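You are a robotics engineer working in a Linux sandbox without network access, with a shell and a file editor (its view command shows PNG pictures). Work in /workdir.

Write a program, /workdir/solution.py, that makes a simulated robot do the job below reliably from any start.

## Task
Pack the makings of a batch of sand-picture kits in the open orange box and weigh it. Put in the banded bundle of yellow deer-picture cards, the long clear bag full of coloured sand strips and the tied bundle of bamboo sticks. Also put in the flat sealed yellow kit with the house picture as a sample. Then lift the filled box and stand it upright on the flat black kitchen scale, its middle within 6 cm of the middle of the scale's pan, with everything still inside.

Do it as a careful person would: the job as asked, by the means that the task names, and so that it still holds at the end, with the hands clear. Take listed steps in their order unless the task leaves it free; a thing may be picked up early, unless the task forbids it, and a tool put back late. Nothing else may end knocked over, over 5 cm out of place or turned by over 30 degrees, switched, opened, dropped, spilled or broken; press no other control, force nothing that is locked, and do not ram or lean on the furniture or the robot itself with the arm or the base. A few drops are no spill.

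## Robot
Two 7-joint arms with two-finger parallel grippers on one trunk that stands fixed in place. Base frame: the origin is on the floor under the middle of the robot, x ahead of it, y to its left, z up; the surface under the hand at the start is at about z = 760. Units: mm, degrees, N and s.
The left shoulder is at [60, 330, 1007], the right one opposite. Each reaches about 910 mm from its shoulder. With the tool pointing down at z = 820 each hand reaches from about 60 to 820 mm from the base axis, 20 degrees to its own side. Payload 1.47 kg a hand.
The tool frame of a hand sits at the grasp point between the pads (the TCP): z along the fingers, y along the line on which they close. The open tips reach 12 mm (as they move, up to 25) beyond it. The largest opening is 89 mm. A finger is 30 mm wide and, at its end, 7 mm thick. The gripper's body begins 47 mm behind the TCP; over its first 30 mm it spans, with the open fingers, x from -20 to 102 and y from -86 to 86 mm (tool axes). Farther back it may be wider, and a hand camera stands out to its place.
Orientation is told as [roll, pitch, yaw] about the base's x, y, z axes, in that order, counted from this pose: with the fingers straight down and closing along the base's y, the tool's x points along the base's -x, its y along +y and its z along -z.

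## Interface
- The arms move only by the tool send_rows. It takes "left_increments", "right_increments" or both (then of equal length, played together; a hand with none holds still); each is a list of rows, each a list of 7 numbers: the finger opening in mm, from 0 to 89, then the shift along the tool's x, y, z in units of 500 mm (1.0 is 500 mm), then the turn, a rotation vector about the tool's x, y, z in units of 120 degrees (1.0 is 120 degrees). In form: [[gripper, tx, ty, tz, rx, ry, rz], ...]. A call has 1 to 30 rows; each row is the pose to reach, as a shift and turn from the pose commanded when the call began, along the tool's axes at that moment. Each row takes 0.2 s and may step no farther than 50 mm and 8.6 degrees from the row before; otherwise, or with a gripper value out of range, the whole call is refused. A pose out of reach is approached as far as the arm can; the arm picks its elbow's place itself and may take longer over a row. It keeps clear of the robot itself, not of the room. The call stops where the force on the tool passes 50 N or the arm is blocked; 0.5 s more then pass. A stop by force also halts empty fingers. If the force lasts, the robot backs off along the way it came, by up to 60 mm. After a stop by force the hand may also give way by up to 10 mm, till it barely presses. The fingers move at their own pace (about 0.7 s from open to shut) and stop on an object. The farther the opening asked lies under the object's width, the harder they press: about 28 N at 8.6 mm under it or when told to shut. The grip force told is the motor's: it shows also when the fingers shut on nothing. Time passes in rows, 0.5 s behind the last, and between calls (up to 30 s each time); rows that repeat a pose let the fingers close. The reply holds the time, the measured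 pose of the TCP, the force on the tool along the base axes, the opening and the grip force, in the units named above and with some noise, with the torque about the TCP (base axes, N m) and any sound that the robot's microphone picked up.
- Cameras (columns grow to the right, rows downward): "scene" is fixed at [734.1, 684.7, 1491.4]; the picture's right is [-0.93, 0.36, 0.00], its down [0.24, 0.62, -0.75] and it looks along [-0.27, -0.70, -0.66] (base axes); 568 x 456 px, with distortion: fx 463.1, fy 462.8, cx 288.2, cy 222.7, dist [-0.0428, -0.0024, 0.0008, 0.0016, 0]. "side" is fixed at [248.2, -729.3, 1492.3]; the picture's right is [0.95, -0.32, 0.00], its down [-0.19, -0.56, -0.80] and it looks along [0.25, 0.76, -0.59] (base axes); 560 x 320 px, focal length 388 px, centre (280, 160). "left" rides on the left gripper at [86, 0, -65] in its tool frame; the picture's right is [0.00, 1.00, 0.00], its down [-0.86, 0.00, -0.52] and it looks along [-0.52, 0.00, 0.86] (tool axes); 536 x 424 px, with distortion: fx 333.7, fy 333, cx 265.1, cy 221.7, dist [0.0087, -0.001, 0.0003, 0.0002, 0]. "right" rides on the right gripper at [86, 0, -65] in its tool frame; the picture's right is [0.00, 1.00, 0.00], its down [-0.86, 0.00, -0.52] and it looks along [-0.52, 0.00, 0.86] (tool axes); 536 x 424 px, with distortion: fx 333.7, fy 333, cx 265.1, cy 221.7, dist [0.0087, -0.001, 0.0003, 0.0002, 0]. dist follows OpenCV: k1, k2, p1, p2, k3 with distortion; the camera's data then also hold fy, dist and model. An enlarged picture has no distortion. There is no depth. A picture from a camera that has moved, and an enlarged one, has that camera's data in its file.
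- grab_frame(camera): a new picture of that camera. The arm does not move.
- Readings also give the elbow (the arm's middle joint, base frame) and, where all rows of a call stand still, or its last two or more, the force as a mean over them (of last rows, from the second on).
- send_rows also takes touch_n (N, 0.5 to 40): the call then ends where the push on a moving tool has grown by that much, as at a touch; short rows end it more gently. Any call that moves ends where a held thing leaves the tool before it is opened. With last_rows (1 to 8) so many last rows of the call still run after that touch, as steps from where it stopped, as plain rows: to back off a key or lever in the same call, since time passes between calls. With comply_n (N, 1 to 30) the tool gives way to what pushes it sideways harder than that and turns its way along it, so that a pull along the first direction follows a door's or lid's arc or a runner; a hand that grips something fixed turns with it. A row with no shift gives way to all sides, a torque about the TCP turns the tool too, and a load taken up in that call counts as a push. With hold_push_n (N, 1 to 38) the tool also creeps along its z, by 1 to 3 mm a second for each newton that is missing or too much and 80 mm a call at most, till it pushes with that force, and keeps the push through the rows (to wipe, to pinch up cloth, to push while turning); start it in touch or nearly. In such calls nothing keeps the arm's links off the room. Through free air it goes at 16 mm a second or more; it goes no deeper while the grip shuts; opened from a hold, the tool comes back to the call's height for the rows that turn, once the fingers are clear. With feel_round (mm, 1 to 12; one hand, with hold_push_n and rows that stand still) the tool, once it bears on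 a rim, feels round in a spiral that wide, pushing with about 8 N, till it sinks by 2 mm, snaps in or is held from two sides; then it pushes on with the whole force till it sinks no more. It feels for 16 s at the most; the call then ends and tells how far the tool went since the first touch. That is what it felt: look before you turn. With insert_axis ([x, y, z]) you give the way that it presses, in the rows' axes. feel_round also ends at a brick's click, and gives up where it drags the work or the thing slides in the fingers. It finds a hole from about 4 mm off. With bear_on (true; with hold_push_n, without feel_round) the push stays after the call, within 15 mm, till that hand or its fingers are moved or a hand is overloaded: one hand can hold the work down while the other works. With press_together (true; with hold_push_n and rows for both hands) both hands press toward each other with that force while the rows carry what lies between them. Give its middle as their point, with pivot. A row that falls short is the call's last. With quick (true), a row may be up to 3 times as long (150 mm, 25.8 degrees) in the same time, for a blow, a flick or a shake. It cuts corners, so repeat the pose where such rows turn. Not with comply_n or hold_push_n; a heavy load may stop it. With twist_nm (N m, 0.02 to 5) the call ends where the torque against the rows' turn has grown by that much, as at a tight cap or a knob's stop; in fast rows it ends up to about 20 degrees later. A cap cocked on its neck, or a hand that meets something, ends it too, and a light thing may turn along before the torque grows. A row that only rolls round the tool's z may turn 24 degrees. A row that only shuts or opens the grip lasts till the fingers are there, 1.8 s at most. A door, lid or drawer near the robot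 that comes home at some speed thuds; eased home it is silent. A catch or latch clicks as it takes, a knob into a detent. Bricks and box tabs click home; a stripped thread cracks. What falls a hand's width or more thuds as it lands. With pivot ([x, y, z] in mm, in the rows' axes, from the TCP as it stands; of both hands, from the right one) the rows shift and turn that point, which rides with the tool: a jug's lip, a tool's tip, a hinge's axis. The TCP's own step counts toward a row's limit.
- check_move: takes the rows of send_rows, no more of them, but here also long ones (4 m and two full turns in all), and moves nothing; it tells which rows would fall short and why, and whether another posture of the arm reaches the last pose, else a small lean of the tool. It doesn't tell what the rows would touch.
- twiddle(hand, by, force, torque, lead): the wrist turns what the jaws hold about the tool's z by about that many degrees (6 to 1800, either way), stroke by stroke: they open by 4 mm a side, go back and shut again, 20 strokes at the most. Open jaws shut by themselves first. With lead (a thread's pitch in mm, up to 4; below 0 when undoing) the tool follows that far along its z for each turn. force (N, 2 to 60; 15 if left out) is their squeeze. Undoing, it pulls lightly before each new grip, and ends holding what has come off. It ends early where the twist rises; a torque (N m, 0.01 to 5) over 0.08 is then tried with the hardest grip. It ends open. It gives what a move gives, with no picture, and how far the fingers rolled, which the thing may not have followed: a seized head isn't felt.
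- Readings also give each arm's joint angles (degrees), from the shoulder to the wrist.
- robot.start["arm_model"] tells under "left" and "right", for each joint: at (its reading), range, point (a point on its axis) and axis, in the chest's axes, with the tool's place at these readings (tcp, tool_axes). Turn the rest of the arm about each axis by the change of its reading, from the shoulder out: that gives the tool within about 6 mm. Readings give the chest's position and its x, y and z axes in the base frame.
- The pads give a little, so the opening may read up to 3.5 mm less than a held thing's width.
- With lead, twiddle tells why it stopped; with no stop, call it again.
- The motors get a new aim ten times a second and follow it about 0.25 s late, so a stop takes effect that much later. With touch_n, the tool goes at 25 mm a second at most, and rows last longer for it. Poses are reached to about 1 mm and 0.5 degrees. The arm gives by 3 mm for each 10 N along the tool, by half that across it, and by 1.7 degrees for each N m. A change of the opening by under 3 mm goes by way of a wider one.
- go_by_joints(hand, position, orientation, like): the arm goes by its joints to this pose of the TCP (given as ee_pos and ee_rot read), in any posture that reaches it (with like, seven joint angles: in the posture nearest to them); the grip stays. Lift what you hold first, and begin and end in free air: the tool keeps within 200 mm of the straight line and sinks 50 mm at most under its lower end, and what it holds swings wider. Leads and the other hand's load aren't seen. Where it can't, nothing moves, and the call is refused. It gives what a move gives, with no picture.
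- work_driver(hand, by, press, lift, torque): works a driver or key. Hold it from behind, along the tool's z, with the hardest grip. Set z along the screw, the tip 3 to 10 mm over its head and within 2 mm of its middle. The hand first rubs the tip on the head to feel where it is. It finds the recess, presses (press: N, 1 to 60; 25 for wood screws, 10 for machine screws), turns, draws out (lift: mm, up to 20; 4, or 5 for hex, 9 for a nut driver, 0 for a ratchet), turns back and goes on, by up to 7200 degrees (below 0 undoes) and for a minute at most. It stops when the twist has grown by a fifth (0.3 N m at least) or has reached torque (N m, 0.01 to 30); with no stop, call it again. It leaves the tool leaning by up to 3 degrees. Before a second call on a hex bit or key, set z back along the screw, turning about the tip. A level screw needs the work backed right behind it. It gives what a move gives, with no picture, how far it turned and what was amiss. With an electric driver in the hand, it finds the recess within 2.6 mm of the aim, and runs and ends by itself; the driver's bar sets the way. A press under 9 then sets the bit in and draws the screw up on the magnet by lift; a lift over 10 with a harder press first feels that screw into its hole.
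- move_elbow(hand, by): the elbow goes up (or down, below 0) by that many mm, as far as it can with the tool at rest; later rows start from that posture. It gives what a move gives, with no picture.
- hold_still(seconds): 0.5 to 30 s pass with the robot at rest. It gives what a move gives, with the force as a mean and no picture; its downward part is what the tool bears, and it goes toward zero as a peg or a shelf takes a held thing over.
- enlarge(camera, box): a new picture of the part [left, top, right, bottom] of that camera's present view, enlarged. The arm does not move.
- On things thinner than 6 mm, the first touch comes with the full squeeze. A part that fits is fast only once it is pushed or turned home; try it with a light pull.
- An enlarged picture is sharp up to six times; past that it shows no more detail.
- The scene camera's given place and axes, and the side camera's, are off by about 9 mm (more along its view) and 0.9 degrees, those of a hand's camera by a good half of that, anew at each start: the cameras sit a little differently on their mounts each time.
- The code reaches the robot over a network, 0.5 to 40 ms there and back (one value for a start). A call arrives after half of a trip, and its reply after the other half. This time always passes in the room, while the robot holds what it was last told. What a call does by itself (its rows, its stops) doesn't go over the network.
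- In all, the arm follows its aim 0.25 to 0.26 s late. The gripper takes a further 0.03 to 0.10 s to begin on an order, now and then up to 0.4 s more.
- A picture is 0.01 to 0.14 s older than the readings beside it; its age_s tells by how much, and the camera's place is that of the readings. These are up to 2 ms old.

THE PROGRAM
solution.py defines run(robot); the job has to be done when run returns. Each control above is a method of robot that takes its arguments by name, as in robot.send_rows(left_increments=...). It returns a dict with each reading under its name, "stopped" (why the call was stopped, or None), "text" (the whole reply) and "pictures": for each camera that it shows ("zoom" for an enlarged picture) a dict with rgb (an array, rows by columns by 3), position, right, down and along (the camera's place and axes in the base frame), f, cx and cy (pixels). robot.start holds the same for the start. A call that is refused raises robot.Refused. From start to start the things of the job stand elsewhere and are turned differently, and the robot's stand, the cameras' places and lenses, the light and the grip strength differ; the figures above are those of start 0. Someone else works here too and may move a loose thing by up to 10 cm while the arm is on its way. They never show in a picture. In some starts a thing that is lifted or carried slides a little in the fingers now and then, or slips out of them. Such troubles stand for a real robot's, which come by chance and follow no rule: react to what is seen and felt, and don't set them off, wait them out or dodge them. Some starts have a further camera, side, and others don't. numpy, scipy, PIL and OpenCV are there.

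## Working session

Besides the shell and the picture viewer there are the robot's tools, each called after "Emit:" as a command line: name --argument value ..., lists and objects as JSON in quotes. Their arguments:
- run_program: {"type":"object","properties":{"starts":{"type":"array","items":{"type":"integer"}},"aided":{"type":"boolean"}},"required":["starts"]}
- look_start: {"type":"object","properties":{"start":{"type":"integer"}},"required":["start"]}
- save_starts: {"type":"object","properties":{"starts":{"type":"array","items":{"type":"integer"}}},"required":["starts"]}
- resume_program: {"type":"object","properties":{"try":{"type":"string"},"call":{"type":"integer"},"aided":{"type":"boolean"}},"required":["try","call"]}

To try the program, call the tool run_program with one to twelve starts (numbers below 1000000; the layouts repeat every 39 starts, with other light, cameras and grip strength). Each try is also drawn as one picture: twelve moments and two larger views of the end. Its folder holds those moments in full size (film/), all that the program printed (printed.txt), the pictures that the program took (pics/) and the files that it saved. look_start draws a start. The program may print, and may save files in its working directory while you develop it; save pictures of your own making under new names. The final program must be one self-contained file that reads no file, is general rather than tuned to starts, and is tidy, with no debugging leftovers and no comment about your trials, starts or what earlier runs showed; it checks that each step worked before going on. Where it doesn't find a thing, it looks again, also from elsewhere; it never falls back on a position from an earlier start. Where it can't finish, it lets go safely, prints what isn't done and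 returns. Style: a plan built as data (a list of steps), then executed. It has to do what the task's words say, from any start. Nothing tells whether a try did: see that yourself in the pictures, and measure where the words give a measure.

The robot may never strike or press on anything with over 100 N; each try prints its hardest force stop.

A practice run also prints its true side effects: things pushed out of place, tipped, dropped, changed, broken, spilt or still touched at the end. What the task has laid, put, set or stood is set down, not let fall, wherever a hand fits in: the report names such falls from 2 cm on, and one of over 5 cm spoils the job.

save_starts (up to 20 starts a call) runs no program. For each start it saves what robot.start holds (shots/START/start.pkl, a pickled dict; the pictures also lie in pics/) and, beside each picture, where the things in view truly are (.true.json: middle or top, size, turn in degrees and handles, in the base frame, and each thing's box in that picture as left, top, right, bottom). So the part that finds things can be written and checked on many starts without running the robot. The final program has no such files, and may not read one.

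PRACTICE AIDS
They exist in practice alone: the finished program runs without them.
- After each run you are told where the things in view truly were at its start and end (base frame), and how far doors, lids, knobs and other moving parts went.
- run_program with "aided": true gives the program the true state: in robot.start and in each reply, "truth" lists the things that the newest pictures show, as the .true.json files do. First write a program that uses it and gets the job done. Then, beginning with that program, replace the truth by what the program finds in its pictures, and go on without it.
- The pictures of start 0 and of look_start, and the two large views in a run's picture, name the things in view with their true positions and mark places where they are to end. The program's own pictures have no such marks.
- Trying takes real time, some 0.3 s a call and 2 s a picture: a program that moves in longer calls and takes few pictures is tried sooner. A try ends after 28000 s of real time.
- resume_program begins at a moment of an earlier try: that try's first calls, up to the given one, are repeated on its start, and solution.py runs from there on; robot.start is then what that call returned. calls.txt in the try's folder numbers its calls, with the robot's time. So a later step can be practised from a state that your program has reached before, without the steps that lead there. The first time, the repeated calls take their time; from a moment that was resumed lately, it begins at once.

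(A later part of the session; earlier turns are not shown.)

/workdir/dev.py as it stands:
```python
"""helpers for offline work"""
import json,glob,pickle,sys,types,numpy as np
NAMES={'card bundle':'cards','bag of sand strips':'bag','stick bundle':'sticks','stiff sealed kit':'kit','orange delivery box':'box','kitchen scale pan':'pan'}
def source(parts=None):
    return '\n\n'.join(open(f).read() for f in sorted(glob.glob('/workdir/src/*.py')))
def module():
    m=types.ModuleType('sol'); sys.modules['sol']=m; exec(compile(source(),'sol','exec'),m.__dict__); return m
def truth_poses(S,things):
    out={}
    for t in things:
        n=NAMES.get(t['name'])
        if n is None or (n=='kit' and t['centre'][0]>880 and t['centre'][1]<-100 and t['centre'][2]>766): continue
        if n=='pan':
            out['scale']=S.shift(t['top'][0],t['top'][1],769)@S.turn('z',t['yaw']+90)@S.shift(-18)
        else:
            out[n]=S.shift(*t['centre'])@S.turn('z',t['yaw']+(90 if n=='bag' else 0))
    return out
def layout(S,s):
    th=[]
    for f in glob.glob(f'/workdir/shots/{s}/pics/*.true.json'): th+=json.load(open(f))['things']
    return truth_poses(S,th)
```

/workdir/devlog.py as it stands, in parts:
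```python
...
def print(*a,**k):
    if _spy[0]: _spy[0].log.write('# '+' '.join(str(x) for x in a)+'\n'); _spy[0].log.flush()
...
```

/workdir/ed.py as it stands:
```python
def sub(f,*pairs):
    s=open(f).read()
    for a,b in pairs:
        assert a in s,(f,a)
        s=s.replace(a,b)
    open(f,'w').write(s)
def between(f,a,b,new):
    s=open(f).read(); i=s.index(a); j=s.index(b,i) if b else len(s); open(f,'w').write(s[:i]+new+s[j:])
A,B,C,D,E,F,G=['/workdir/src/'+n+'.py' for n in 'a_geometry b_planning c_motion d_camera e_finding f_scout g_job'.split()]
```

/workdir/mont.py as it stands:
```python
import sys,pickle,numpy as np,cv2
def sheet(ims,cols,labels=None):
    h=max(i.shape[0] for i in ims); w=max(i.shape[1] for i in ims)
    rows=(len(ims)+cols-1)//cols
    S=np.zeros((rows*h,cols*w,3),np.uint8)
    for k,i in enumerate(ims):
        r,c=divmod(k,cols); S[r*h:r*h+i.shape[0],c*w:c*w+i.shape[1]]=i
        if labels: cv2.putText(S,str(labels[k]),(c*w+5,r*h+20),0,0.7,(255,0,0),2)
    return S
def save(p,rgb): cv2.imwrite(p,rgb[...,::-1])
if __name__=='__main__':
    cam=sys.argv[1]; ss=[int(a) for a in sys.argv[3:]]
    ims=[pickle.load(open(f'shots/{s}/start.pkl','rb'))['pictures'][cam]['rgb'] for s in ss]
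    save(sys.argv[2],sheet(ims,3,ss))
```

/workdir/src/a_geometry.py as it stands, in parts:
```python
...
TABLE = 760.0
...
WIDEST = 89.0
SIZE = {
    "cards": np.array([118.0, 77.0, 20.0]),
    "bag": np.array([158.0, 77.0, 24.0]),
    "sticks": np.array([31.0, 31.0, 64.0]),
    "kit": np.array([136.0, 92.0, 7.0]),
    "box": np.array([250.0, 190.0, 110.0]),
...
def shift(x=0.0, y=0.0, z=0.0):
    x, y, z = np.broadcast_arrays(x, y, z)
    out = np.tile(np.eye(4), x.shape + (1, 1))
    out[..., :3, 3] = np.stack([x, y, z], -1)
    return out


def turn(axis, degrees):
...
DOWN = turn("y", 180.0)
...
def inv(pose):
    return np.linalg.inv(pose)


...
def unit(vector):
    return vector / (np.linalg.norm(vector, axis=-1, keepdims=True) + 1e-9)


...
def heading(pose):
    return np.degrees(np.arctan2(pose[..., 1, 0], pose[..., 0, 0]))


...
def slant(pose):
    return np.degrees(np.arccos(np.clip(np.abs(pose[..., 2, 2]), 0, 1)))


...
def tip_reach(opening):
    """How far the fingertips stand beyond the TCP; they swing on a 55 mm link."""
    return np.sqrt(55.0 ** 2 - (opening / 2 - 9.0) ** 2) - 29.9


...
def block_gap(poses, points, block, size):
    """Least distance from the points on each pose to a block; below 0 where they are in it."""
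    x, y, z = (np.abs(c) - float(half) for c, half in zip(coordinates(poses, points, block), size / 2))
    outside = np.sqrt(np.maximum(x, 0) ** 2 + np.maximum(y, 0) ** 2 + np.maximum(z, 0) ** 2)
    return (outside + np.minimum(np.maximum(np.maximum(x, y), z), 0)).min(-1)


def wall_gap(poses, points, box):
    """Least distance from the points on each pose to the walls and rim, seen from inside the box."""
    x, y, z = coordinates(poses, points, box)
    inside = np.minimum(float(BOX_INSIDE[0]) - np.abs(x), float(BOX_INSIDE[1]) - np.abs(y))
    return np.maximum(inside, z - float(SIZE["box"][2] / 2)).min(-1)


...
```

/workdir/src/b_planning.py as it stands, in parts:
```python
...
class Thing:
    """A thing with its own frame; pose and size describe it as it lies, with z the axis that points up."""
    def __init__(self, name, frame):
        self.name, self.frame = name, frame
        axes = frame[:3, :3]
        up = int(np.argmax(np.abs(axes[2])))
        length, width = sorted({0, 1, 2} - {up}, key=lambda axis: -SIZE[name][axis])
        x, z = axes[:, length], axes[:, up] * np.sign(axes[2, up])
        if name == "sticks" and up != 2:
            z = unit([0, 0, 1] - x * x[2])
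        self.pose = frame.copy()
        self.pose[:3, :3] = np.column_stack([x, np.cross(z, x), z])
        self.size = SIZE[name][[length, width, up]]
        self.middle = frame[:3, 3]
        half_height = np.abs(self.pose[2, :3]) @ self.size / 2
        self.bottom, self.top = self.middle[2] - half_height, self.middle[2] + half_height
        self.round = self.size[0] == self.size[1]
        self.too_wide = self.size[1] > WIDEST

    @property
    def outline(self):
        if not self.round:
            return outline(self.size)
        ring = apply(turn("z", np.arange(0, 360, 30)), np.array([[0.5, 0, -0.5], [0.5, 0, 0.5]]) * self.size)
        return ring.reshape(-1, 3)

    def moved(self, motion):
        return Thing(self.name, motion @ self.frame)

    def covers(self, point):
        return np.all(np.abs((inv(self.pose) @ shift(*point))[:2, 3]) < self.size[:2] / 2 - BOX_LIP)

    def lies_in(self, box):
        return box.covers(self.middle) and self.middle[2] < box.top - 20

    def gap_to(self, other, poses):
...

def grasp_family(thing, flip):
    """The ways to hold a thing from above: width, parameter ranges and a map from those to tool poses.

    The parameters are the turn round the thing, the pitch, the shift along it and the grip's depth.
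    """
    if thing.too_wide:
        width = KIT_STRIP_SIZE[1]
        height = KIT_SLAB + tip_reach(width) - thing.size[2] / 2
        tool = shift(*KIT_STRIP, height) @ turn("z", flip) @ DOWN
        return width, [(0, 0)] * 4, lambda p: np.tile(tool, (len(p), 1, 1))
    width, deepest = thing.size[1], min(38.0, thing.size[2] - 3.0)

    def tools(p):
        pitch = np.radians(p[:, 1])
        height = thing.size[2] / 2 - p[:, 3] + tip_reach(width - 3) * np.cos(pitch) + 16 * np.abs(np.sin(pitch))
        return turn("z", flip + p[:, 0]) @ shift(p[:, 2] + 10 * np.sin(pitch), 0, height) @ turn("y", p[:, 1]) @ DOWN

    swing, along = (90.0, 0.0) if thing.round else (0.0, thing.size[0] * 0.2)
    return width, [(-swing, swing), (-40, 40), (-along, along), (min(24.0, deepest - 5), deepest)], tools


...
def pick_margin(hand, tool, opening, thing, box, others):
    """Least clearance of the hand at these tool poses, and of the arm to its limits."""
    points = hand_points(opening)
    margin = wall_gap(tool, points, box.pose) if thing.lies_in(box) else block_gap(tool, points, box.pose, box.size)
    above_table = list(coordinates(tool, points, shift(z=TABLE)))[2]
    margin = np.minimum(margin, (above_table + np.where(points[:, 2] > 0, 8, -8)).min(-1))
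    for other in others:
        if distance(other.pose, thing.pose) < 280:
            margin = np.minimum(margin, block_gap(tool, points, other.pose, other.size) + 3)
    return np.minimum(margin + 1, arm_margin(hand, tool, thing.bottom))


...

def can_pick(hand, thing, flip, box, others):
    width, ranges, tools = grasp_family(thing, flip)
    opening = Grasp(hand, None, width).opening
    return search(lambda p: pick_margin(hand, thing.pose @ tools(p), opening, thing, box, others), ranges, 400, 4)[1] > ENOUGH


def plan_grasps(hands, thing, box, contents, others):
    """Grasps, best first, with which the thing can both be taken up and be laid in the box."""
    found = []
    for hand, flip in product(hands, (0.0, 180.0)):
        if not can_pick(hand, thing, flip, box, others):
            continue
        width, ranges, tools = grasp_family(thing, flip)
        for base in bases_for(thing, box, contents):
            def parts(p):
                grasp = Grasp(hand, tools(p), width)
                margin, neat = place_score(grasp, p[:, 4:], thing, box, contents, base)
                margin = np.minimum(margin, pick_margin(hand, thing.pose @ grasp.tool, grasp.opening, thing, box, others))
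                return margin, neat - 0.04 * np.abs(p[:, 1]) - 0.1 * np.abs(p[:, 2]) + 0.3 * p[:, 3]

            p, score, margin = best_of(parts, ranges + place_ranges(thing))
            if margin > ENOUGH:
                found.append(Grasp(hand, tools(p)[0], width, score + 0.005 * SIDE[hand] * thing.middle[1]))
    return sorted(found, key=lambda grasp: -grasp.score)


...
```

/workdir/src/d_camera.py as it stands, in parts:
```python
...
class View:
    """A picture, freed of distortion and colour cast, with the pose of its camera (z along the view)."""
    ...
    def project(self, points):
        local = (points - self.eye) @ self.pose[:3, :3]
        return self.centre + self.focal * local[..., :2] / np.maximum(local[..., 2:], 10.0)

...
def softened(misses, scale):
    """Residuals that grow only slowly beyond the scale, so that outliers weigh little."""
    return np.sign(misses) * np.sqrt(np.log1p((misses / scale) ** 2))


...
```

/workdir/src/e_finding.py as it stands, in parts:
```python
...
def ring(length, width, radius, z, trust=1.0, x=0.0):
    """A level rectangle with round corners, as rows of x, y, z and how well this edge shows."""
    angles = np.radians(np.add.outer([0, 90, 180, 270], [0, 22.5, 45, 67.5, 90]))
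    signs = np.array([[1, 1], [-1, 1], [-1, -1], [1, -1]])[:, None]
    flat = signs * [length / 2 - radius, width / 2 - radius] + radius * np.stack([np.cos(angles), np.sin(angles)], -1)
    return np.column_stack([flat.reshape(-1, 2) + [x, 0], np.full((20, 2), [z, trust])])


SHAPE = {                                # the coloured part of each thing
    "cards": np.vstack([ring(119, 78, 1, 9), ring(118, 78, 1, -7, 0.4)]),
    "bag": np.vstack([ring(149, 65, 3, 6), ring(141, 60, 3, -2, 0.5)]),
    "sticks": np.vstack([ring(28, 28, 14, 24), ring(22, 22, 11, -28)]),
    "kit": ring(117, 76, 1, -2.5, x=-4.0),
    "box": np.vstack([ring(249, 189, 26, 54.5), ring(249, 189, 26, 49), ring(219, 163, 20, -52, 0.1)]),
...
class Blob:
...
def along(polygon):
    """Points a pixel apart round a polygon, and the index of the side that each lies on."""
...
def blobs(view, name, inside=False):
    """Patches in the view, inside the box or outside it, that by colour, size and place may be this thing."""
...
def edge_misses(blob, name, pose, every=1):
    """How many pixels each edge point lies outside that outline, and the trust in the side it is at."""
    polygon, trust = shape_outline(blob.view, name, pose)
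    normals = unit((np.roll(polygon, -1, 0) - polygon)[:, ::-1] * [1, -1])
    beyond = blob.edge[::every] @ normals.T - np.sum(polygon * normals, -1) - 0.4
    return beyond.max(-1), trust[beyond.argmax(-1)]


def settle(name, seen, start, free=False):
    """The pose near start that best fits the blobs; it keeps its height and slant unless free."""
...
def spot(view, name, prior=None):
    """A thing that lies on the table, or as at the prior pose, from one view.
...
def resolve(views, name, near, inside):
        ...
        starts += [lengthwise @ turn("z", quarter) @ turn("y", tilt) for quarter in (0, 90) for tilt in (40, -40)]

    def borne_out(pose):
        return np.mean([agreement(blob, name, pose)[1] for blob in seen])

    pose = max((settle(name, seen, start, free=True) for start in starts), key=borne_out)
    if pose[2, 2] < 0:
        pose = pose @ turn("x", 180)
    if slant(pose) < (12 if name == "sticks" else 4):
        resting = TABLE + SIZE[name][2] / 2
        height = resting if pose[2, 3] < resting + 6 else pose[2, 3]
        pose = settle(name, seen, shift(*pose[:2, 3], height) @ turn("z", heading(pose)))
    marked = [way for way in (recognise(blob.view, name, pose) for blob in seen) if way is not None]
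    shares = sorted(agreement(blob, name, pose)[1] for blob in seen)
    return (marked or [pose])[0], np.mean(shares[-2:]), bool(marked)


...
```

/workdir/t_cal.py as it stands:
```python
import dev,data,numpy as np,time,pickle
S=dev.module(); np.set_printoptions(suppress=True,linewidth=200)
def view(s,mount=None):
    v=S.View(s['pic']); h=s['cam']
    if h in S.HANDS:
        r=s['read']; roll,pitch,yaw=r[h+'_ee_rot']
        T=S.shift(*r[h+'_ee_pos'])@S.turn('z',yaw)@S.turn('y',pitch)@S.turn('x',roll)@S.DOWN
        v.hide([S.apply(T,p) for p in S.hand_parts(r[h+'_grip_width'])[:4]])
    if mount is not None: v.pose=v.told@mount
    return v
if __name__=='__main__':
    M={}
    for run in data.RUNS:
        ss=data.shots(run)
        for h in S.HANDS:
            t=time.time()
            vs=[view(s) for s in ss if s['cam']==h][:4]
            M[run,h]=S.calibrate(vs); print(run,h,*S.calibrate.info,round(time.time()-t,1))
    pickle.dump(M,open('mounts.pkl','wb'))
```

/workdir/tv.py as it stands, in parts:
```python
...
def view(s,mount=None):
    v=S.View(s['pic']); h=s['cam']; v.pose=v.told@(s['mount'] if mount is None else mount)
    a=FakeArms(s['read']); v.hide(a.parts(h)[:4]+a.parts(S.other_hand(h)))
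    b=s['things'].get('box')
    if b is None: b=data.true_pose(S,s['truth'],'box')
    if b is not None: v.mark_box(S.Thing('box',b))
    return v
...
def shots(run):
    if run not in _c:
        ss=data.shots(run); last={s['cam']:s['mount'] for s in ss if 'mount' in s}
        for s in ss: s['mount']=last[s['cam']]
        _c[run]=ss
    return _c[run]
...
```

```bash
cd /workdir && for s in 4 13 20; do echo == $s; grep -n "examine sticks\|record sticks\|sticks\[" runs/028_start$s/log.txt | sed 's/ t[0-9.]* [lr] n.*>>/ >>/' | cut -c1-170 | head -14; done; cat data.py | head -40; cat t_shape.py | head -40
```

```text
== 4
28:  ~ record sticks[744.4, 276.9, 792.0] h-4 s0
126:  ~ record sticks[744.9, 277.1, 792.0] h1 s0
136:86 send_ >> sticks[744,278,792]y170t2
138:87 send_ >> sticks[704,137,924]y168t3
139:88 send_ >> sticks[653,136,775]y95t88
157:  ~ examine sticks [660. 140. 792.] -> sticks[652.8, 137.3, 780.4] h176 s71 1.03 True
158:  ~ record sticks[652.8, 137.3, 780.4] h176 s71
169:  ~ record sticks[649.9, 137.0, 780.4] h177 s71
175:112 send_ >> sticks[653,125,774]y94t88
188:  ~ record sticks[655.8, 126.6, 780.4] h178 s71
211:  ~ record sticks[656.5, 128.2, 780.4] h175 s71
230:  ~ record sticks[655.6, 127.9, 780.4] h175 s71
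249:  ~ record sticks[656.1, 128.2, 780.4] h176 s71
269:  ~ record sticks[655.3, 127.9, 780.4] h176 s71
== 13
28:  ~ record sticks[730.0, 289.1, 792.0] h3 s0
251:  ~ record sticks[730.9, 288.9, 792.0] h-0 s0
263:164 send_ >> sticks[798,166,929]y-80t1
264:165 send_ >> sticks[801,229,775]y2t88
280:  ~ examine sticks [800. 245. 792.] -> sticks[800.0, 230.3, 780.5] h96 s74 0.87 True
281:  ~ record sticks[800.0, 230.3, 780.5] h96 s74
291:  ~ record sticks[800.6, 231.4, 780.5] h95 s74
298:186 send_ >> sticks[803,229,774]y2t88
314:  ~ record sticks[802.7, 228.2, 780.5] h94 s74
322:202 send_ >> sticks[804,231,774]y2t88
334:  ~ record sticks[803.8, 230.5, 780.5] h93 s74
355:  ~ record sticks[803.9, 234.3, 780.5] h93 s74
379:  ~ record sticks[803.8, 231.2, 780.5] h93 s74
401:  ~ record sticks[803.8, 231.5, 780.5] h93 s74
== 20
28:  ~ record sticks[636.9, 277.1, 792.0] h-5 s0
120:  ~ record sticks[636.6, 277.1, 792.0] h-13 s0
132:80 send_ >> sticks[750,75,928]y-33t0
133:81 send_ >> sticks[750,83,792]y-80t0
151:  ~ examine sticks [751. 104. 792.] -> sticks[748.6, 81.4, 792.0] h173 s0 0.81 True
152:  ~ record sticks[748.6, 81.4, 792.0] h173 s0
163:  ~ record sticks[750.0, 83.0, 792.0] h-158 s0
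170:105 send_ >> sticks[737,103,775]y-130t88
201:  ~ examine sticks [739. 113. 792.] -> sticks[732.6, 106.5, 777.8] h136 s89 0.85 True
202:  ~ record sticks[732.6, 106.5, 777.8] h136 s89
213:  ~ record sticks[738.2, 101.2, 777.8] h135 s89
219:139 send_ >> sticks[737,104,774]y-128t88
221:140 send_ >> sticks[691,142,794]y155t168
222:141 send_ >> sticks[686,146,792]y154t180
import json,glob,pickle,numpy as np,cv2,os
def pic(f):
    c=json.load(open(f+'.json')); c['rgb']=cv2.imread(f+'.png')[...,::-1].copy(); return c
def shots(run):
    ss=pickle.load(open(f'/workdir/runs/{run}/shots.pkl','rb'))
    fs=[f[:-4] for f in sorted(glob.glob(f'/workdir/runs/{run}/pics/*.png')) if not os.path.basename(f).startswith('000')]
    assert len(fs)==len(ss),(run,len(fs),len(ss))
    for s,f in zip(ss,fs): s['pic']=pic(f); s['file']=f
    return ss
def true_pose(S,T,n):
    if n not in T: return None
    c,yaw,tilt,_=T[n]
    if n=='scale': return S.shift(c[0],c[1],769)@S.turn('z',yaw+90)@S.shift(-18)
    return S.shift(*c)@S.turn('z',yaw+(90 if n=='bag' else 0))
RUNS=sorted(os.path.basename(d) for d in glob.glob('/workdir/runs/014_*'))+['009_start9']
import dev,data,numpy as np,cv2,sys,pickle
from t_cal import S,view
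from scipy.optimize import least_squares
np.set_printoptions(suppress=True,precision=1,linewidth=200)
M=pickle.load(open('mounts.pkl','rb'))
R=S.ring
def off(a,p): 
    a=a.copy(); a[:,:3]=S.apply(S.shift(p[0],p[1])@S.turn('z',p[2]),a[:,:3]); return a
F={'cards':(lambda p:off(np.vstack([R(p[3],p[4],1,p[5]),R(p[6],p[7],1,p[8],.5)]),p),[0,0,0,117.5,77,10,117,76,-7]),
'bag':(lambda p:off(np.vstack([R(p[3],p[4],3,p[5]),R(p[6],p[7],3,p[8],.5)]),p),[0,0,0,150,67,9,148,66,-7]),
'sticks':(lambda p:np.vstack([R(p[0],p[0],p[0]/2,p[1]),R(p[2],p[2],p[2]/2,p[3])]),[30,29,24,-29]),
'kit':(lambda p:off(R(p[3],p[4],1,p[5]),p),[-3.6,0,0,117,76,-2]),
'box':(lambda p:np.vstack([R(p[0],p[1],p[2],p[3]),R(p[0],p[1],p[2],p[4]),R(p[5],p[6],20,p[7],.5)]),[250,190,22,54,47,222,162,-50]),
'scale':(lambda p:off(np.vstack([R(p[3],p[4],p[5],p[6]),R(p[3]-2,p[4]-2,p[5],p[7])]),p),[0,0,0,220,170,14,8,-6])}
OBS={n:[] for n in F}
for k,run in enumerate(data.RUNS[:-1]):
    for s in data.shots(run):
        v=view(s,M[run,s['cam']])
        for name in F:
            P=data.true_pose(S,s['truth'],name); P[2,3]=760+S.SIZE[name][2]/2
            hidden=np.zeros_like(v.clear)
            if name!='box': hidden=cv2.dilate(v.silhouette(S.apply(data.true_pose(S,s['truth'],'box'),S.SHAPE['box'][:,:3])),S.disc(3))
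            for b in S.blobs(v,name,hidden):
                m=S.edge_misses(b,name,P)[0]
                if np.mean(np.abs(m)<5)>.7 and len(m)>50 and np.linalg.norm(v.eye-P[:3,3])<700: OBS[name].append((k,b,P))
O=np.zeros((10,2))
for it in range(2):
  for name,(f,p0) in F.items():
    def res(p,O=O):
        S.SHAPE[name]=f(p); o=[]
        for k,b,P in OBS[name]:
            m,t=S.edge_misses(b,name,S.shift(*O[k])@P,1+len(b.edge)//60); o.append(S.softened(m,1.5))
        return np.concatenate(o+[(p-p0)*0.1])
    r=least_squares(lambda q:res(q-100),np.array(p0,float)+100,diff_step=2e-3,max_nfev=15); res(r.x-100)
    if it: print(name,len(OBS[name]),r.x-100,'rms',np.sqrt(np.mean(r.fun**2)).round(2))
  for k in range(10):
    O[k]=least_squares(lambda q:np.concatenate([S.softened(S.edge_misses(b,n,S.shift(*(q-100))@P,1+len(b.edge)//60)[0],1.5) for n in F for kk,b,P in OBS[n] if kk==k]),O[k]+100,diff_step=2e-3).x-100
print(O.T)
```

```bash
cd /workdir && grep -v "grab_ [a-z]*$" runs/028_start4/log.txt | sed -n 105,160p | cut -c1-230; python3 tv.py sticks 028_start4:100,102,104 028_start13:172,174,176 028_start20:125,127,129
```

```text
85 send_ t175.3 l n14 touch [745.4,277.5,813.7] [0.0,-5.2,93.2] F[0.0,0.5,0.1] M0.02 w50.8 f0.0 q[-13,61,39,57,-40,73,-64]
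86 send_ t177.1 l n4 [745.5,277.5,813.9] [-0.1,-5.2,93.2] F[0.3,0.8,0.7] M0.00 w29.7 f28.1 q[-13,61,39,57,-40,73,-64] >> sticks[744,278,792]y170t2
# DROP gap sticks 28
87 send_ t180.8 l n15 [705.2,136.4,945.6] [0.2,-4.9,91.6] F[0.0,-0.4,-0.3] M0.03 w29.7 f27.7 q[0,55,42,46,-37,90,-58] >> sticks[704,137,924]y168t3
88 send_ t182.7 l n4 [704.7,136.7,946.0] [0.1,-4.9,91.6] F[0.1,-0.8,-0.4] M0.01 w88.7 f0.1 q[0,54,42,46,-37,90,-57] | heard: thud >> sticks[653,136,775]y95t88
# DROP sticks
# Trying to put the bundle of bamboo sticks in the box: the sticks slipped out of the fingers
89 send_ t186.5 l n16 [330.6,480.7,1082.9] [-0.1,0.0,60.3] F[-0.7,-0.2,-0.9] M0.01 w88.7 f0.0 q[-55,-35,18,127,10,86,-160]
90 send_ t191.2 r n21 [637.7,-10.8,1110.7] [0.2,24.2,-179.9] F[0.9,0.8,0.3] M0.01 w88.9 f0.0 q[7,24,35,72,-31,69,44]
  ~ spot box 1.00 0.99 [691.2 -11.3 815. ]
  ~ record box[691.2, -11.3, 815.0] h90 s0
  ~ find_in_box None shown {'cards': 3665, 'bag': 4173, 'sticks': 0, 'kit': 3775}
92 go_by t195.7 r n0 [329.7,-479.9,1079.9] [0.0,-0.2,-59.9] F[0.4,0.2,0.3] M0.02 w88.9 f0.1 q[-15,-33,-9,128,-5,84,-143]
93 send_ t200.3 l n20 [654.7,215.5,1106.2] [12.7,25.3,176.2] F[-0.3,0.0,-0.2] M0.01 w88.7 f0.1 q[-48,9,60,98,2,50,2]
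95 send_ t201.9 l n5 [607.2,195.1,1020.2] [10.2,27.3,167.2] F[-0.1,-0.4,-0.7] M0.03 w88.7 f0.0 q[-51,-2,62,119,21,36,-19]
97 send_ t203.3 l n4 [595.4,193.8,1018.2] [9.0,30.7,165.6] F[1.0,0.2,0.3] M0.04 w88.7 f0.1 q[-53,-9,63,123,34,34,-29]
99 send_ t205.7 l n9 [595.5,220.7,1008.9] [25.1,20.6,-157.9] F[0.3,-0.3,-0.4] M0.01 w88.7 f0.2 q[-57,-10,64,125,38,34,-1]
  ~ examine sticks [660. 140. 792.] -> sticks[652.8, 137.3, 780.4] h176 s71 1.03 True
  ~ record sticks[652.8, 137.3, 780.4] h176 s71
101 send_ t209.3 l n14 [660.4,29.1,1109.7] [0.2,24.1,128.9] F[-0.1,-0.1,0.1] M0.00 w88.7 f0.1 q[-16,35,62,70,-25,67,-12]
  ~ spot box 0.98 0.97 [690.7 -10.3 815. ]
  ~ record box[690.7, -10.3, 815.0] h90 s0
103 send_ t215.4 r n27 [496.3,-368.0,1149.2] [8.4,-14.3,134.6] F[0.4,-0.3,-1.0] M0.00 w88.9 f0.1 q[-28,11,26,71,-1,113,42]
104 send_ t218.7 r n14 [580.0,-311.7,1182.3] [13.0,-21.3,50.6] F[-0.1,-0.1,-0.5] M0.04 w88.9 f0.1 q[-23,11,16,71,21,97,122]
106 send_ t221.2 l n9 [604.1,201.4,986.6] [14.0,26.9,169.5] F[-0.6,0.2,-0.2] M0.03 w88.7 f0.1 q[-76,14,89,123,0,29,-4]
  ~ spot sticks 0.93 0.88 [649.9 137.  780.4]
  ~ record sticks[649.9, 137.0, 780.4] h177 s71
  ~ spot kit 0.00 0.00 
108 send_ t223.4 r n7 [559.5,-302.3,1184.3] [-7.1,-21.9,76.6] F[0.0,1.4,-0.7] M0.03 w88.9 f0.1 q[-23,-2,16,89,21,83,97]
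110 send_ t230.1 l n30 [662.3,144.4,844.6] [-17.9,-3.9,-72.0] F[0.6,-0.6,0.1] M0.01 w0.2 f20.4 q[-5,57,35,58,-15,83,129]
111 send_ t231.8 l n6 touch [661.4,145.9,826.2] [-17.5,-3.8,-72.0] F[0.5,0.5,0.0] M0.03 w0.2 f19.9 q[-6,57,34,60,-15,80,129]
112 send_ t234.3 l n10 touch [661.0,145.0,810.5] [-17.9,-4.0,-72.0] F[0.6,0.0,0.0] M0.02 w0.2 f20.3 q[-7,59,36,61,-17,79,130] >> sticks[653,125,774]y94t88
  ~ lower high -7.8
113 send_ t236.9 l n10 [660.7,144.7,924.3] [-17.9,-4.0,-72.0] F[0.3,0.2,0.3] M0.01 w0.2 f20.3 q[-3,54,36,48,-14,95,130]
# Trying to put the bundle of bamboo sticks in the box: the left hand had no way with the sticks
114 send_ t242.2 l n24 [643.1,13.3,1110.6] [0.1,24.1,153.6] F[1.0,-0.7,0.0] M0.01 w88.5 f0.1 q[-14,30,62,76,-35,65,20]
  ~ spot box 0.98 0.97 [690.9 -10.4 815. ]
  ~ record box[690.9, -10.4, 815.0] h90 s0
116 send_ t244.4 r n7 [537.8,-298.7,1177.0] [-25.6,-15.8,99.1] F[-0.3,0.1,1.0] M0.02 w88.9 f0.1 q[-26,-17,17,108,28,69,69]
118 send_ t247.1 l n10 [600.3,173.3,993.5] [14.1,20.9,-159.9] F[-0.6,-0.2,0.4] M0.02 w88.5 f0.0 q[-53,2,70,120,-5,33,37]
  ~ spot sticks 0.80 0.75 [655.8 126.6 780.4]
  ~ record sticks[655.8, 126.6, 780.4] h178 s71
  ~ spot kit 0.00 0.00 
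120 send_ t249.8 r n10 [576.7,-311.3,1183.4] [9.6,-22.0,55.1] F[0.5,-0.8,0.4] M0.01 w88.9 f0.0 q[-27,9,21,74,20,94,118]
122 send_ t255.6 l n26 [657.0,145.1,844.0] [20.1,21.1,97.7] F[-0.4,0.6,0.2] M0.03 w0.0 f22.4 q[-23,67,63,63,-28,82,-59]
123 send_ t257.4 l n6 touch [658.9,144.2,827.5] [19.9,21.5,97.6] F[-0.8,0.1,0.4] M0.04 w0.0 f22.5 q[-23,68,62,63,-28,81,-60]
124 send_ t259.9 l n10 touch [657.9,142.5,812.2] [20.0,21.5,97.1] F[0.5,0.2,-0.2] M0.03 w0.0 f22.5 q[-22,70,61,64,-29,79,-61]
  ~ lower high -7.5
125 send_ t262.4 l n10 [659.3,142.2,924.9] [20.3,21.5,97.3] F[-0.7,0.5,0.7] M0.03 w0.0 f22.6 q[-19,63,65,53,-25,93,-59]
# Trying to put the bundle of bamboo sticks in the box: the left hand had no way with the sticks
126 go_by t268.3 r n0 [330.3,-480.1,1080.0] [0.2,0.1,-60.2] F[0.1,0.3,-0.3] M0.02 w88.9 f0.1 q[-14,-33,-10,128,-5,85,-142]
127 send_ t272.0 l n16 [639.2,-8.2,1110.9] [0.1,23.9,-179.8] F[-0.5,-0.4,-0.2] M0.02 w89.0 f0.0 q[5,30,45,67,-38,74,48]
  ~ spot box 1.00 0.98 [691.2 -10.5 815. ]
  ~ record box[691.2, -10.5, 815.0] h90 s0
129 go_by t276.6 l n0 [330.0,479.9,1079.6] [0.3,-0.1,60.0] F[0.0,-0.1,0.1] M0.04 w89.0 f0.1 q[-15,-33,-9,128,-5,85,-142]
130 send_ t282.6 r n27 [500.5,-332.5,1159.4] [-18.7,-13.7,135.0] F[0.5,0.3,0.9] M0.02 w88.9 f0.0 q[-26,-6,12,95,24,92,33]
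028_start4 100 None [0. 0.] ([653.0, 136.0, 775.0], 95.0, 88, [752.0, 797.0])
028_start4 102 None [0. 0.] ([653.0, 136.0, 775.0], 95.0, 88, [752.0, 797.0])
028_start4 105 None [0. 0.] ([653.0, 136.0, 775.0], 95.0, 88, [752.0, 797.0])
028_start13 171 None [0. 0.] ([801.0, 229.0, 775.0], 2.0, 88, [752.0, 797.0])
028_start13 173 None [0. 0.] ([801.0, 229.0, 775.0], 2.0, 88, [752.0, 797.0])
028_start13 175 None [0. 0.] ([801.0, 229.0, 775.0], 2.0, 88, [752.0, 797.0])
028_start20 125 None [0. 0.] ([737.0, 103.0, 775.0], -130.0, 88, [753.0, 796.0])
028_start20 127 None [0. 0.] ([737.0, 103.0, 775.0], -130.0, 88, [753.0, 796.0])
028_start20 129 [723.5 102.2 792. ] [0.45 0.75] ([737.0, 103.0, 775.0], -130.0, 88, [753.0, 796.0])
```

View /workdir/v/a.png

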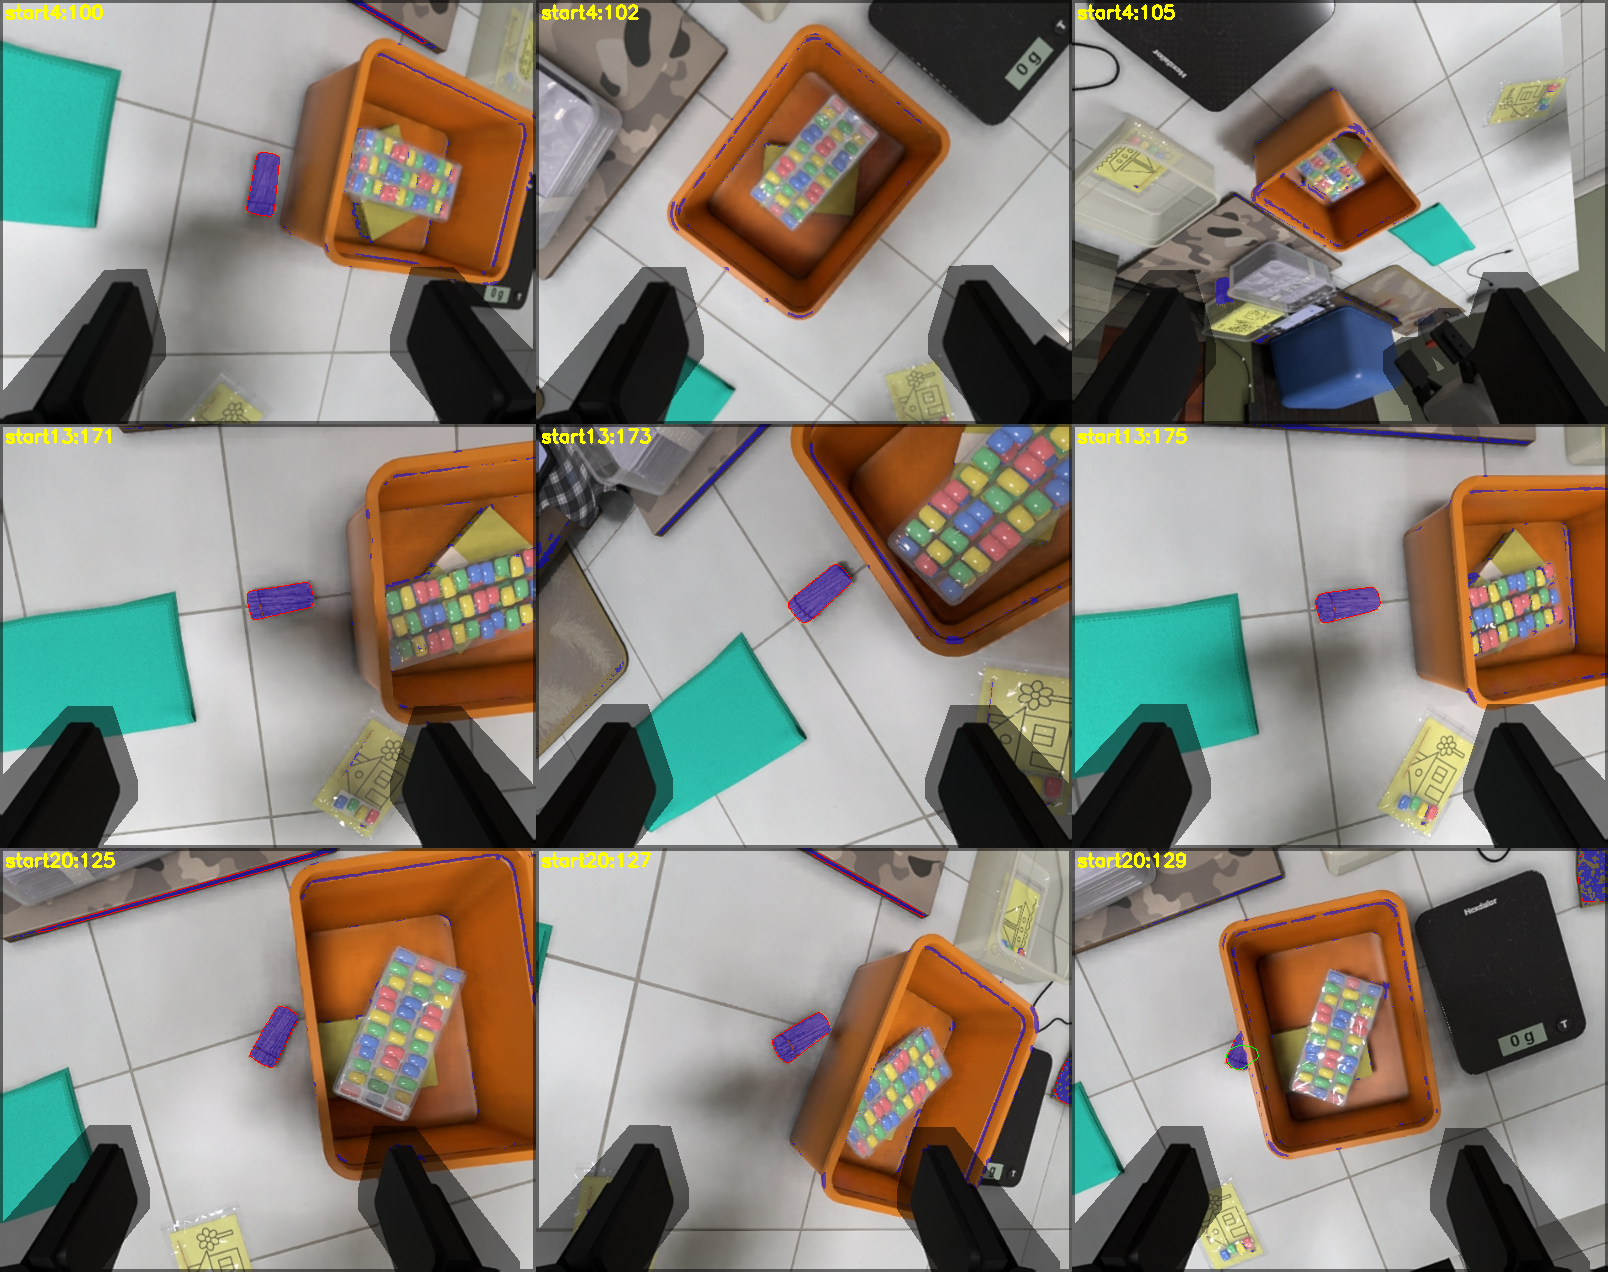

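```bash
cd /workdir && cat > t_st.py <<'E'
import tv,data,numpy as np,cv2,pickle
from scipy.optimize import least_squares
S=tv.S
OBS=[]
for run in ['028_start4','028_start13','028_start20','028_start15','028_start11','028_start7','028_start0']:
    cnt={}
    for s in tv.shots(run):
        if 'sticks' not in s['truth']: continue
        c,yaw,tilt,_=s['truth']['sticks']
        if c[2]>795 or not(tilt<3 or 86<tilt<90): continue
        v=None
        vv=S.View(s['pic']); 
        if np.linalg.norm(vv.eye-c)>520: continue
        v=tv.view(s); px=v.project(np.array(c))
        bs=[b for b in S.blobs(v,'sticks') if np.linalg.norm(b.hull.mean(0)-px)<15 and len(b.edge)>0.9*len(S.along(b.hull)[0])]
        if not bs: continue
        key=(run,tuple(np.round(c)),tilt>45)
        if cnt.get(key,0)>=5: continue
        cnt[key]=cnt.get(key,0)+1
        b=bs[0]
        OBS.append((key,b,np.array(c),yaw,tilt))
    print(run,cnt)
keys=sorted({o[0] for o in OBS})
def pose(o,q):
    key,b,c,yaw,tilt=o
    if tilt<45: return S.shift(c[0]+q[0],c[1]+q[1],792)
    return S.shift(c[0]+q[0],c[1]+q[1],774.5)@S.turn('z',q[2])@S.turn('y',88)
Q={}
def shape(p): return np.vstack([S.ring(2*p[0],2*p[0],p[0],p[1]),S.ring(2*p[2],2*p[2],p[2],p[3])])
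p=np.array([15,28,12,-30.])
def miss(o,q): return S.softened(S.edge_misses(o[1],'sticks',pose(o,q),2)[0],1.5)
for it in range(4):
    S.SHAPE['sticks']=shape(p)
    for k in keys:
        os_=[o for o in OBS if o[0]==k]
        st=[Q[k]] if k in Q and it>1 else [np.array([0,0,os_[0][3]+a]) for a in ((90,-90) if k[2] else (0,))]
        r=min((least_squares(lambda q:np.concatenate([miss(o,q-300) for o in os_]+[(q[:2]-300)/2]),q0+300.,diff_step=1e-3) for q0 in st),key=lambda r:r.cost)
        Q[k]=r.x-300
    def res(p):
        S.SHAPE['sticks']=shape(p); return np.concatenate([miss(o,Q[o[0]]) for o in OBS])
    r=least_squares(lambda q:res(q-100),p+100,diff_step=2e-3); p=r.x-100; print(p.round(1),np.sqrt(np.mean(r.fun**2)).round(2))
for k in keys: print(k,Q[k].round(1),[o[3] for o in OBS if o[0]==k][0],np.sqrt(np.mean(np.concatenate([miss(o,Q[k]) for o in OBS if o[0]==k])**2)).round(2))
E
OMP_NUM_THREADS=1 python3 t_st.py 2>&1 | sed 's/np.float64//g' | cut -c1-200 | grep -v "^028"
```

```text
[ 13.9  28.9  11.7 -31.5] 0.6
[ 13.8  29.   11.7 -31.6] 0.59
[ 13.8  29.   11.7 -31.6] 0.59
[ 13.8  29.   11.7 -31.6] 0.59
('028_start0', ((794.0), (278.0), (792.0)), False) [ 0.5  0.7 36. ] 36.0 0.81
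('028_start11', ((647.0), (154.0), (792.0)), False) [ -0.9  -1.5 -14. ] -14.0 0.73
('028_start13', ((731.0), (289.0), (792.0)), False) [  -0.2    0.  -148. ] -148.0 0.85
('028_start13', ((801.0), (229.0), (775.0)), True) [-0.4  1.8 94.1] 2.0 0.39
('028_start13', ((803.0), (229.0), (774.0)), True) [-0.2  2.  93.6] 2.0 0.42
('028_start13', ((804.0), (231.0), (774.0)), True) [-0.1  2.2 93.1] 2.0 0.33
('028_start13', ((804.0), (232.0), (774.0)), True) [-0.1  2.3 92.4] 1.0 0.37
('028_start13', ((804.0), (233.0), (774.0)), True) [ 0.5  2.4 92.4] 1.0 0.43
('028_start13', ((805.0), (234.0), (774.0)), True) [-0.6  2.3 92.2] 1.0 0.41
('028_start13', ((805.0), (235.0), (774.0)), True) [-0.4  2.4 92. ] 0.0 0.33
('028_start15', ((616.0), (208.0), (792.0)), False) [  0.2   0.4 161. ] 161.0 0.78
('028_start15', ((682.0), (276.0), (775.0)), True) [  1.6   0.6 -10.9] 90.0 0.48
('028_start20', ((637.0), (278.0), (792.0)), False) [ 0.1 -0.6 -5. ] -5.0 0.86
('028_start20', ((737.0), (103.0), (775.0)), True) [  -1.3    0.4 -224.9] -130.0 0.49
('028_start4', ((653.0), (125.0), (774.0)), True) [  2.1  -0.1 182.6] 94.0 0.51
('028_start4', ((653.0), (136.0), (775.0)), True) [ -0.4  -0.3 181.6] 95.0 0.37
('028_start4', ((743.0), (278.0), (792.0)), False) [  2.   -0.7 170. ] 170.0 0.86
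('028_start7', ((625.0), (194.0), (792.0)), False) [ -1.4  -0.4 -43. ] -43.0 0.83
```

```bash
cd /workdir && cat t_reg.py cmp.py; cat > t_st2.py <<'E'
import tv,data,numpy as np,glob,os
S=tv.S
SH={'old':np.vstack([S.ring(28,28,14,24),S.ring(22,22,11,-28)]),'new':np.vstack([S.ring(28,28,14,29),S.ring(23,23,11.5,-31)]),'mid':np.vstack([S.ring(28,28,14,27),S.ring(23,23,11.5,-31)])}
E={k:[] for k in SH}
for d in sorted(glob.glob('runs/027_*')+glob.glob('runs/025_*')):
    run=os.path.basename(d); cnt=0
    for s in data.shots(run):
        if 'sticks' not in s['truth'] or 'sticks' not in s.get('things',{}): continue
        c,yaw,tilt,_=s['truth']['sticks']; c=np.array(c)
        if abs(c[2]-792)>1.5 or tilt>3: continue
        if np.linalg.norm(np.array(s['pic']['position'])-c)>340: continue
        v=tv.view(s); px=v.project(c)
        if not(100<px[0]<440 and 30<px[1]<330): continue
        for k in SH:
            S.SHAPE['sticks']=SH[k]; p,w,vis=S.spot(v,'sticks',s['things']['sticks'])
            if p is not None:
                dd=S.unit((c-v.eye)[:2]); e=p[:2,3]-c[:2]; E[k].append([e@dd,np.linalg.norm(e),w,vis,np.linalg.norm(v.eye-c)])
for k in SH:
    a=np.array(E[k]); 
    for sel in (a[:,4]>260,a[:,4]<=260): print(k,sel.sum(),a[sel].mean(0).round(2),a[sel].min(0).round(2),a[sel].max(0).round(2))
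E
OMP_NUM_THREADS=1 python3 t_st2.py
```

```text
import tv,sys,glob,os,numpy as np,pickle
S=tv.S; name=sys.argv[1]; out={}
for d in sorted(glob.glob('runs/025_*'))[int(sys.argv[3])::2]:
    run=os.path.basename(d)
    for s in tv.shots(run):
        t=s['truth'].get(name)
        if not t or t[0][2]>775 or t[2]>3 or t[0][0]>600: continue
        v=tv.view(s); p=v.project(np.array(t[0]))
        if not(40<p[0]<500 and 40<p[1]<380): continue
        r=S.spot(v,name); out[run,s['n']]=(None if r[0] is None else round(float(np.linalg.norm(r[0][:2,3]-t[0][:2])),1),round(r[1],2),round(r[2],2))
pickle.dump(out,open(f'/tmp/reg_{sys.argv[2]}_{sys.argv[3]}.pkl','wb'))
import pickle
o={};n={}
for i in '01': o.update(pickle.load(open(f'/tmp/reg_old_{i}.pkl','rb'))); n.update(pickle.load(open(f'/tmp/reg_new_{i}.pkl','rb')))
print(len(o),sum(v[0] is None for v in n.values()))
for k in o:
    if abs(o[k][1]-n[k][1])>0.07: print(*k,*o[k],'|',*n[k])
old 26 [ -0.21   1.81   0.98   0.89 307.71] [ -3.37   0.7    0.9    0.82 292.86] [  2.22   3.86   1.07   0.98 319.89]
old 23 [ -0.41   1.74   0.73   0.69 182.09] [ -2.87   0.12   0.61   0.58 143.39] [  2.22   3.1    0.83   0.79 194.49]
new 26 [ -0.28   1.8    0.96   0.88 307.71] [ -3.38   0.64   0.88   0.8  292.86] [  2.12   3.92   1.06   0.97 319.89]
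new 23 [ -0.55   1.62   0.71   0.68 182.09] [ -3.53   0.44   0.61   0.58 143.39] [  1.84   4.19   0.78   0.75 194.49]
mid 26 [ -0.25   1.8    0.97   0.88 307.71] [ -3.38   0.66   0.89   0.81 292.86] [  2.17   3.9    1.06   0.97 319.89]
mid 23 [ -0.15   1.6    0.72   0.69 182.09] [ -2.86   0.21   0.61   0.58 143.39] [  2.52   3.65   0.79   0.76 194.49]
```

```bash
cd /workdir && cp -r src src_bak1 && cat > /tmp/e1.py <<'E'
from ed import *
sub(E,('np.vstack([ring(28, 28, 14, 24), ring(22, 22, 11, -28)])','np.vstack([ring(28, 28, 14, 27), ring(23, 23, 11.5, -31)])'),
('''    if slant(pose) < (12 if name == "sticks" else 4):
        resting = TABLE + SIZE[name][2] / 2
        height = resting if pose[2, 3] < resting + 6 else pose[2, 3]
        pose = settle(name, seen, shift(*pose[:2, 3], height) @ turn("z", heading(pose)))
''','''    thing = Thing(name, pose)
    for height in (TABLE + thing.size[2] / 2, thing.middle[2]):
        level = settle(name, seen, thing.laid(shift(*thing.middle[:2], height) @ turn("z", heading(thing.pose))).frame)
        if borne_out(level) > 0.88 * borne_out(pose):
            pose = level
            break
'''))
sub(B,('''    def moved(self, motion):
        return Thing(self.name, motion @ self.frame)
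''','''    @property
    def sides(self):
        """The turns of the hand about the thing at which the jaws span it."""
        return (0, 180) if self.round or self.size[0] > WIDEST - 20 else (0, 90, 180, 270)

    def laid(self, pose):
        """The same thing with the same side up, at another pose."""
        return Thing(self.name, pose @ inv(self.pose) @ self.frame)
'''),
('''        if name == "sticks" and up != 2:
''','''        self.rolls = name == "sticks" and up != 2
        if self.rolls:
'''),
('''def grasp_family(thing, flip):
    """The ways to hold a thing from above: width, parameter ranges and a map from those to tool poses.

    The parameters are the turn round the thing, the pitch, the shift along it and the grip's depth.
''','''def grasp_family(thing, side):
    """The ways to hold a thing from above: width, parameter ranges and a map from those to tool poses.

    The parameters are the swing round a round thing, the pitch, the shift along it and the grip's depth.
'''),
('''turn("z", flip) @ DOWN
        return width''','''turn("z", side) @ DOWN
        return width'''),
('''    width, deepest = thing.size[1], min(38.0, thing.size[2] - 3.0)

    def tools(p):
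        pitch = np.radians(p[:, 1])
        height = thing.size[2] / 2 - p[:, 3] + tip_reach(width - 3) * np.cos(pitch) + 16 * np.abs(np.sin(pitch))
        return turn("z", flip + p[:, 0]) @ shift(p[:, 2] + 10 * np.sin(pitch), 0, height) @ turn("y", p[:, 1]) @ DOWN

    swing, along = (90.0, 0.0) if thing.round else (0.0, thing.size[0] * 0.2)
    return width, [(-swing, swing), (-40, 40), (-along, along), (min(24.0, deepest - 5), deepest)], tools
''','''    length, width = np.roll(thing.size[:2], side // 90)
    deepest = min(38.0, thing.size[2] - 3.0)
    axis, swing = ("z", 90.0) if thing.round else ("x", 14.0 * (thing.rolls and width < length))
    along = 0.2 * length * (width < length)

    def tools(p):
        pitch, roll = np.radians(p[:, 1]), np.radians(p[:, 0]) * (axis == "x")
        tips = tip_reach(width - 3) * np.cos(pitch) + 16 * np.abs(np.sin(pitch)) + 0.8 * width * np.abs(roll)
        grip = shift(p[:, 2] + 10 * np.sin(pitch), 0, thing.size[2] / 2 - p[:, 3] + tips) @ turn("y", p[:, 1]) @ DOWN
        return turn("z", side) @ turn(axis, p[:, 0]) @ grip

    return width, [(-swing, swing), (-40, 40), (-along, along), (min(24.0, deepest - 5), deepest)], tools
'''),
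('''def can_pick(hand, thing, flip, box, others):
    width, ranges, tools = grasp_family(thing, flip)''','''def can_pick(hand, thing, side, box, others):
    width, ranges, tools = grasp_family(thing, side)'''),
('''    for hand, flip in product(hands, (0.0, 180.0)):
        if not can_pick(hand, thing, flip, box, others):
            continue
        width, ranges, tools = grasp_family(thing, flip)''','''    for hand, side in product(hands, thing.sides):
        if not can_pick(hand, thing, side, box, others):
            continue
        width, ranges, tools = grasp_family(thing, side)'''),
('''                return margin, neat - 0.04 * np.abs(p[:, 1]) - 0.1 * np.abs(p[:, 2]) + 0.3 * p[:, 3]
''','''                return margin, neat - np.abs(p[:, :3]) @ [0.15 * thing.rolls, 0.04, 0.1] + 0.3 * p[:, 3] - 0.05 * width
'''),
('''    margin = wall_gap(tool, points, box.pose) if thing.lies_in(box) else block_gap(tool, points, box.pose, box.size)
''','''    if thing.perched:
        margin = np.maximum(*(gap[..., 0] for gap in ())) if False else rim_gap(tool, points, box.pose)
    else:
        margin = block_gap(tool, points, box.pose, box.size)
'''))
E
grep -n "lies_in\|wall_gap" src/*.py
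```

```text
src/a_geometry.py:195:def wall_gap(poses, points, box):
src/b_planning.py:43:    def lies_in(self, box):
src/b_planning.py:116:    margin = wall_gap(tool, points, box.pose) if thing.lies_in(box) else block_gap(tool, points, box.pose, box.size)
src/b_planning.py:144:    margin = np.minimum(wall_gap(tool, points, box.pose), wall_gap(poses, thing.outline, box.pose))
src/f_scout.py:170:        if name in ITEMS and thing.lies_in(self.things["box"]):
```

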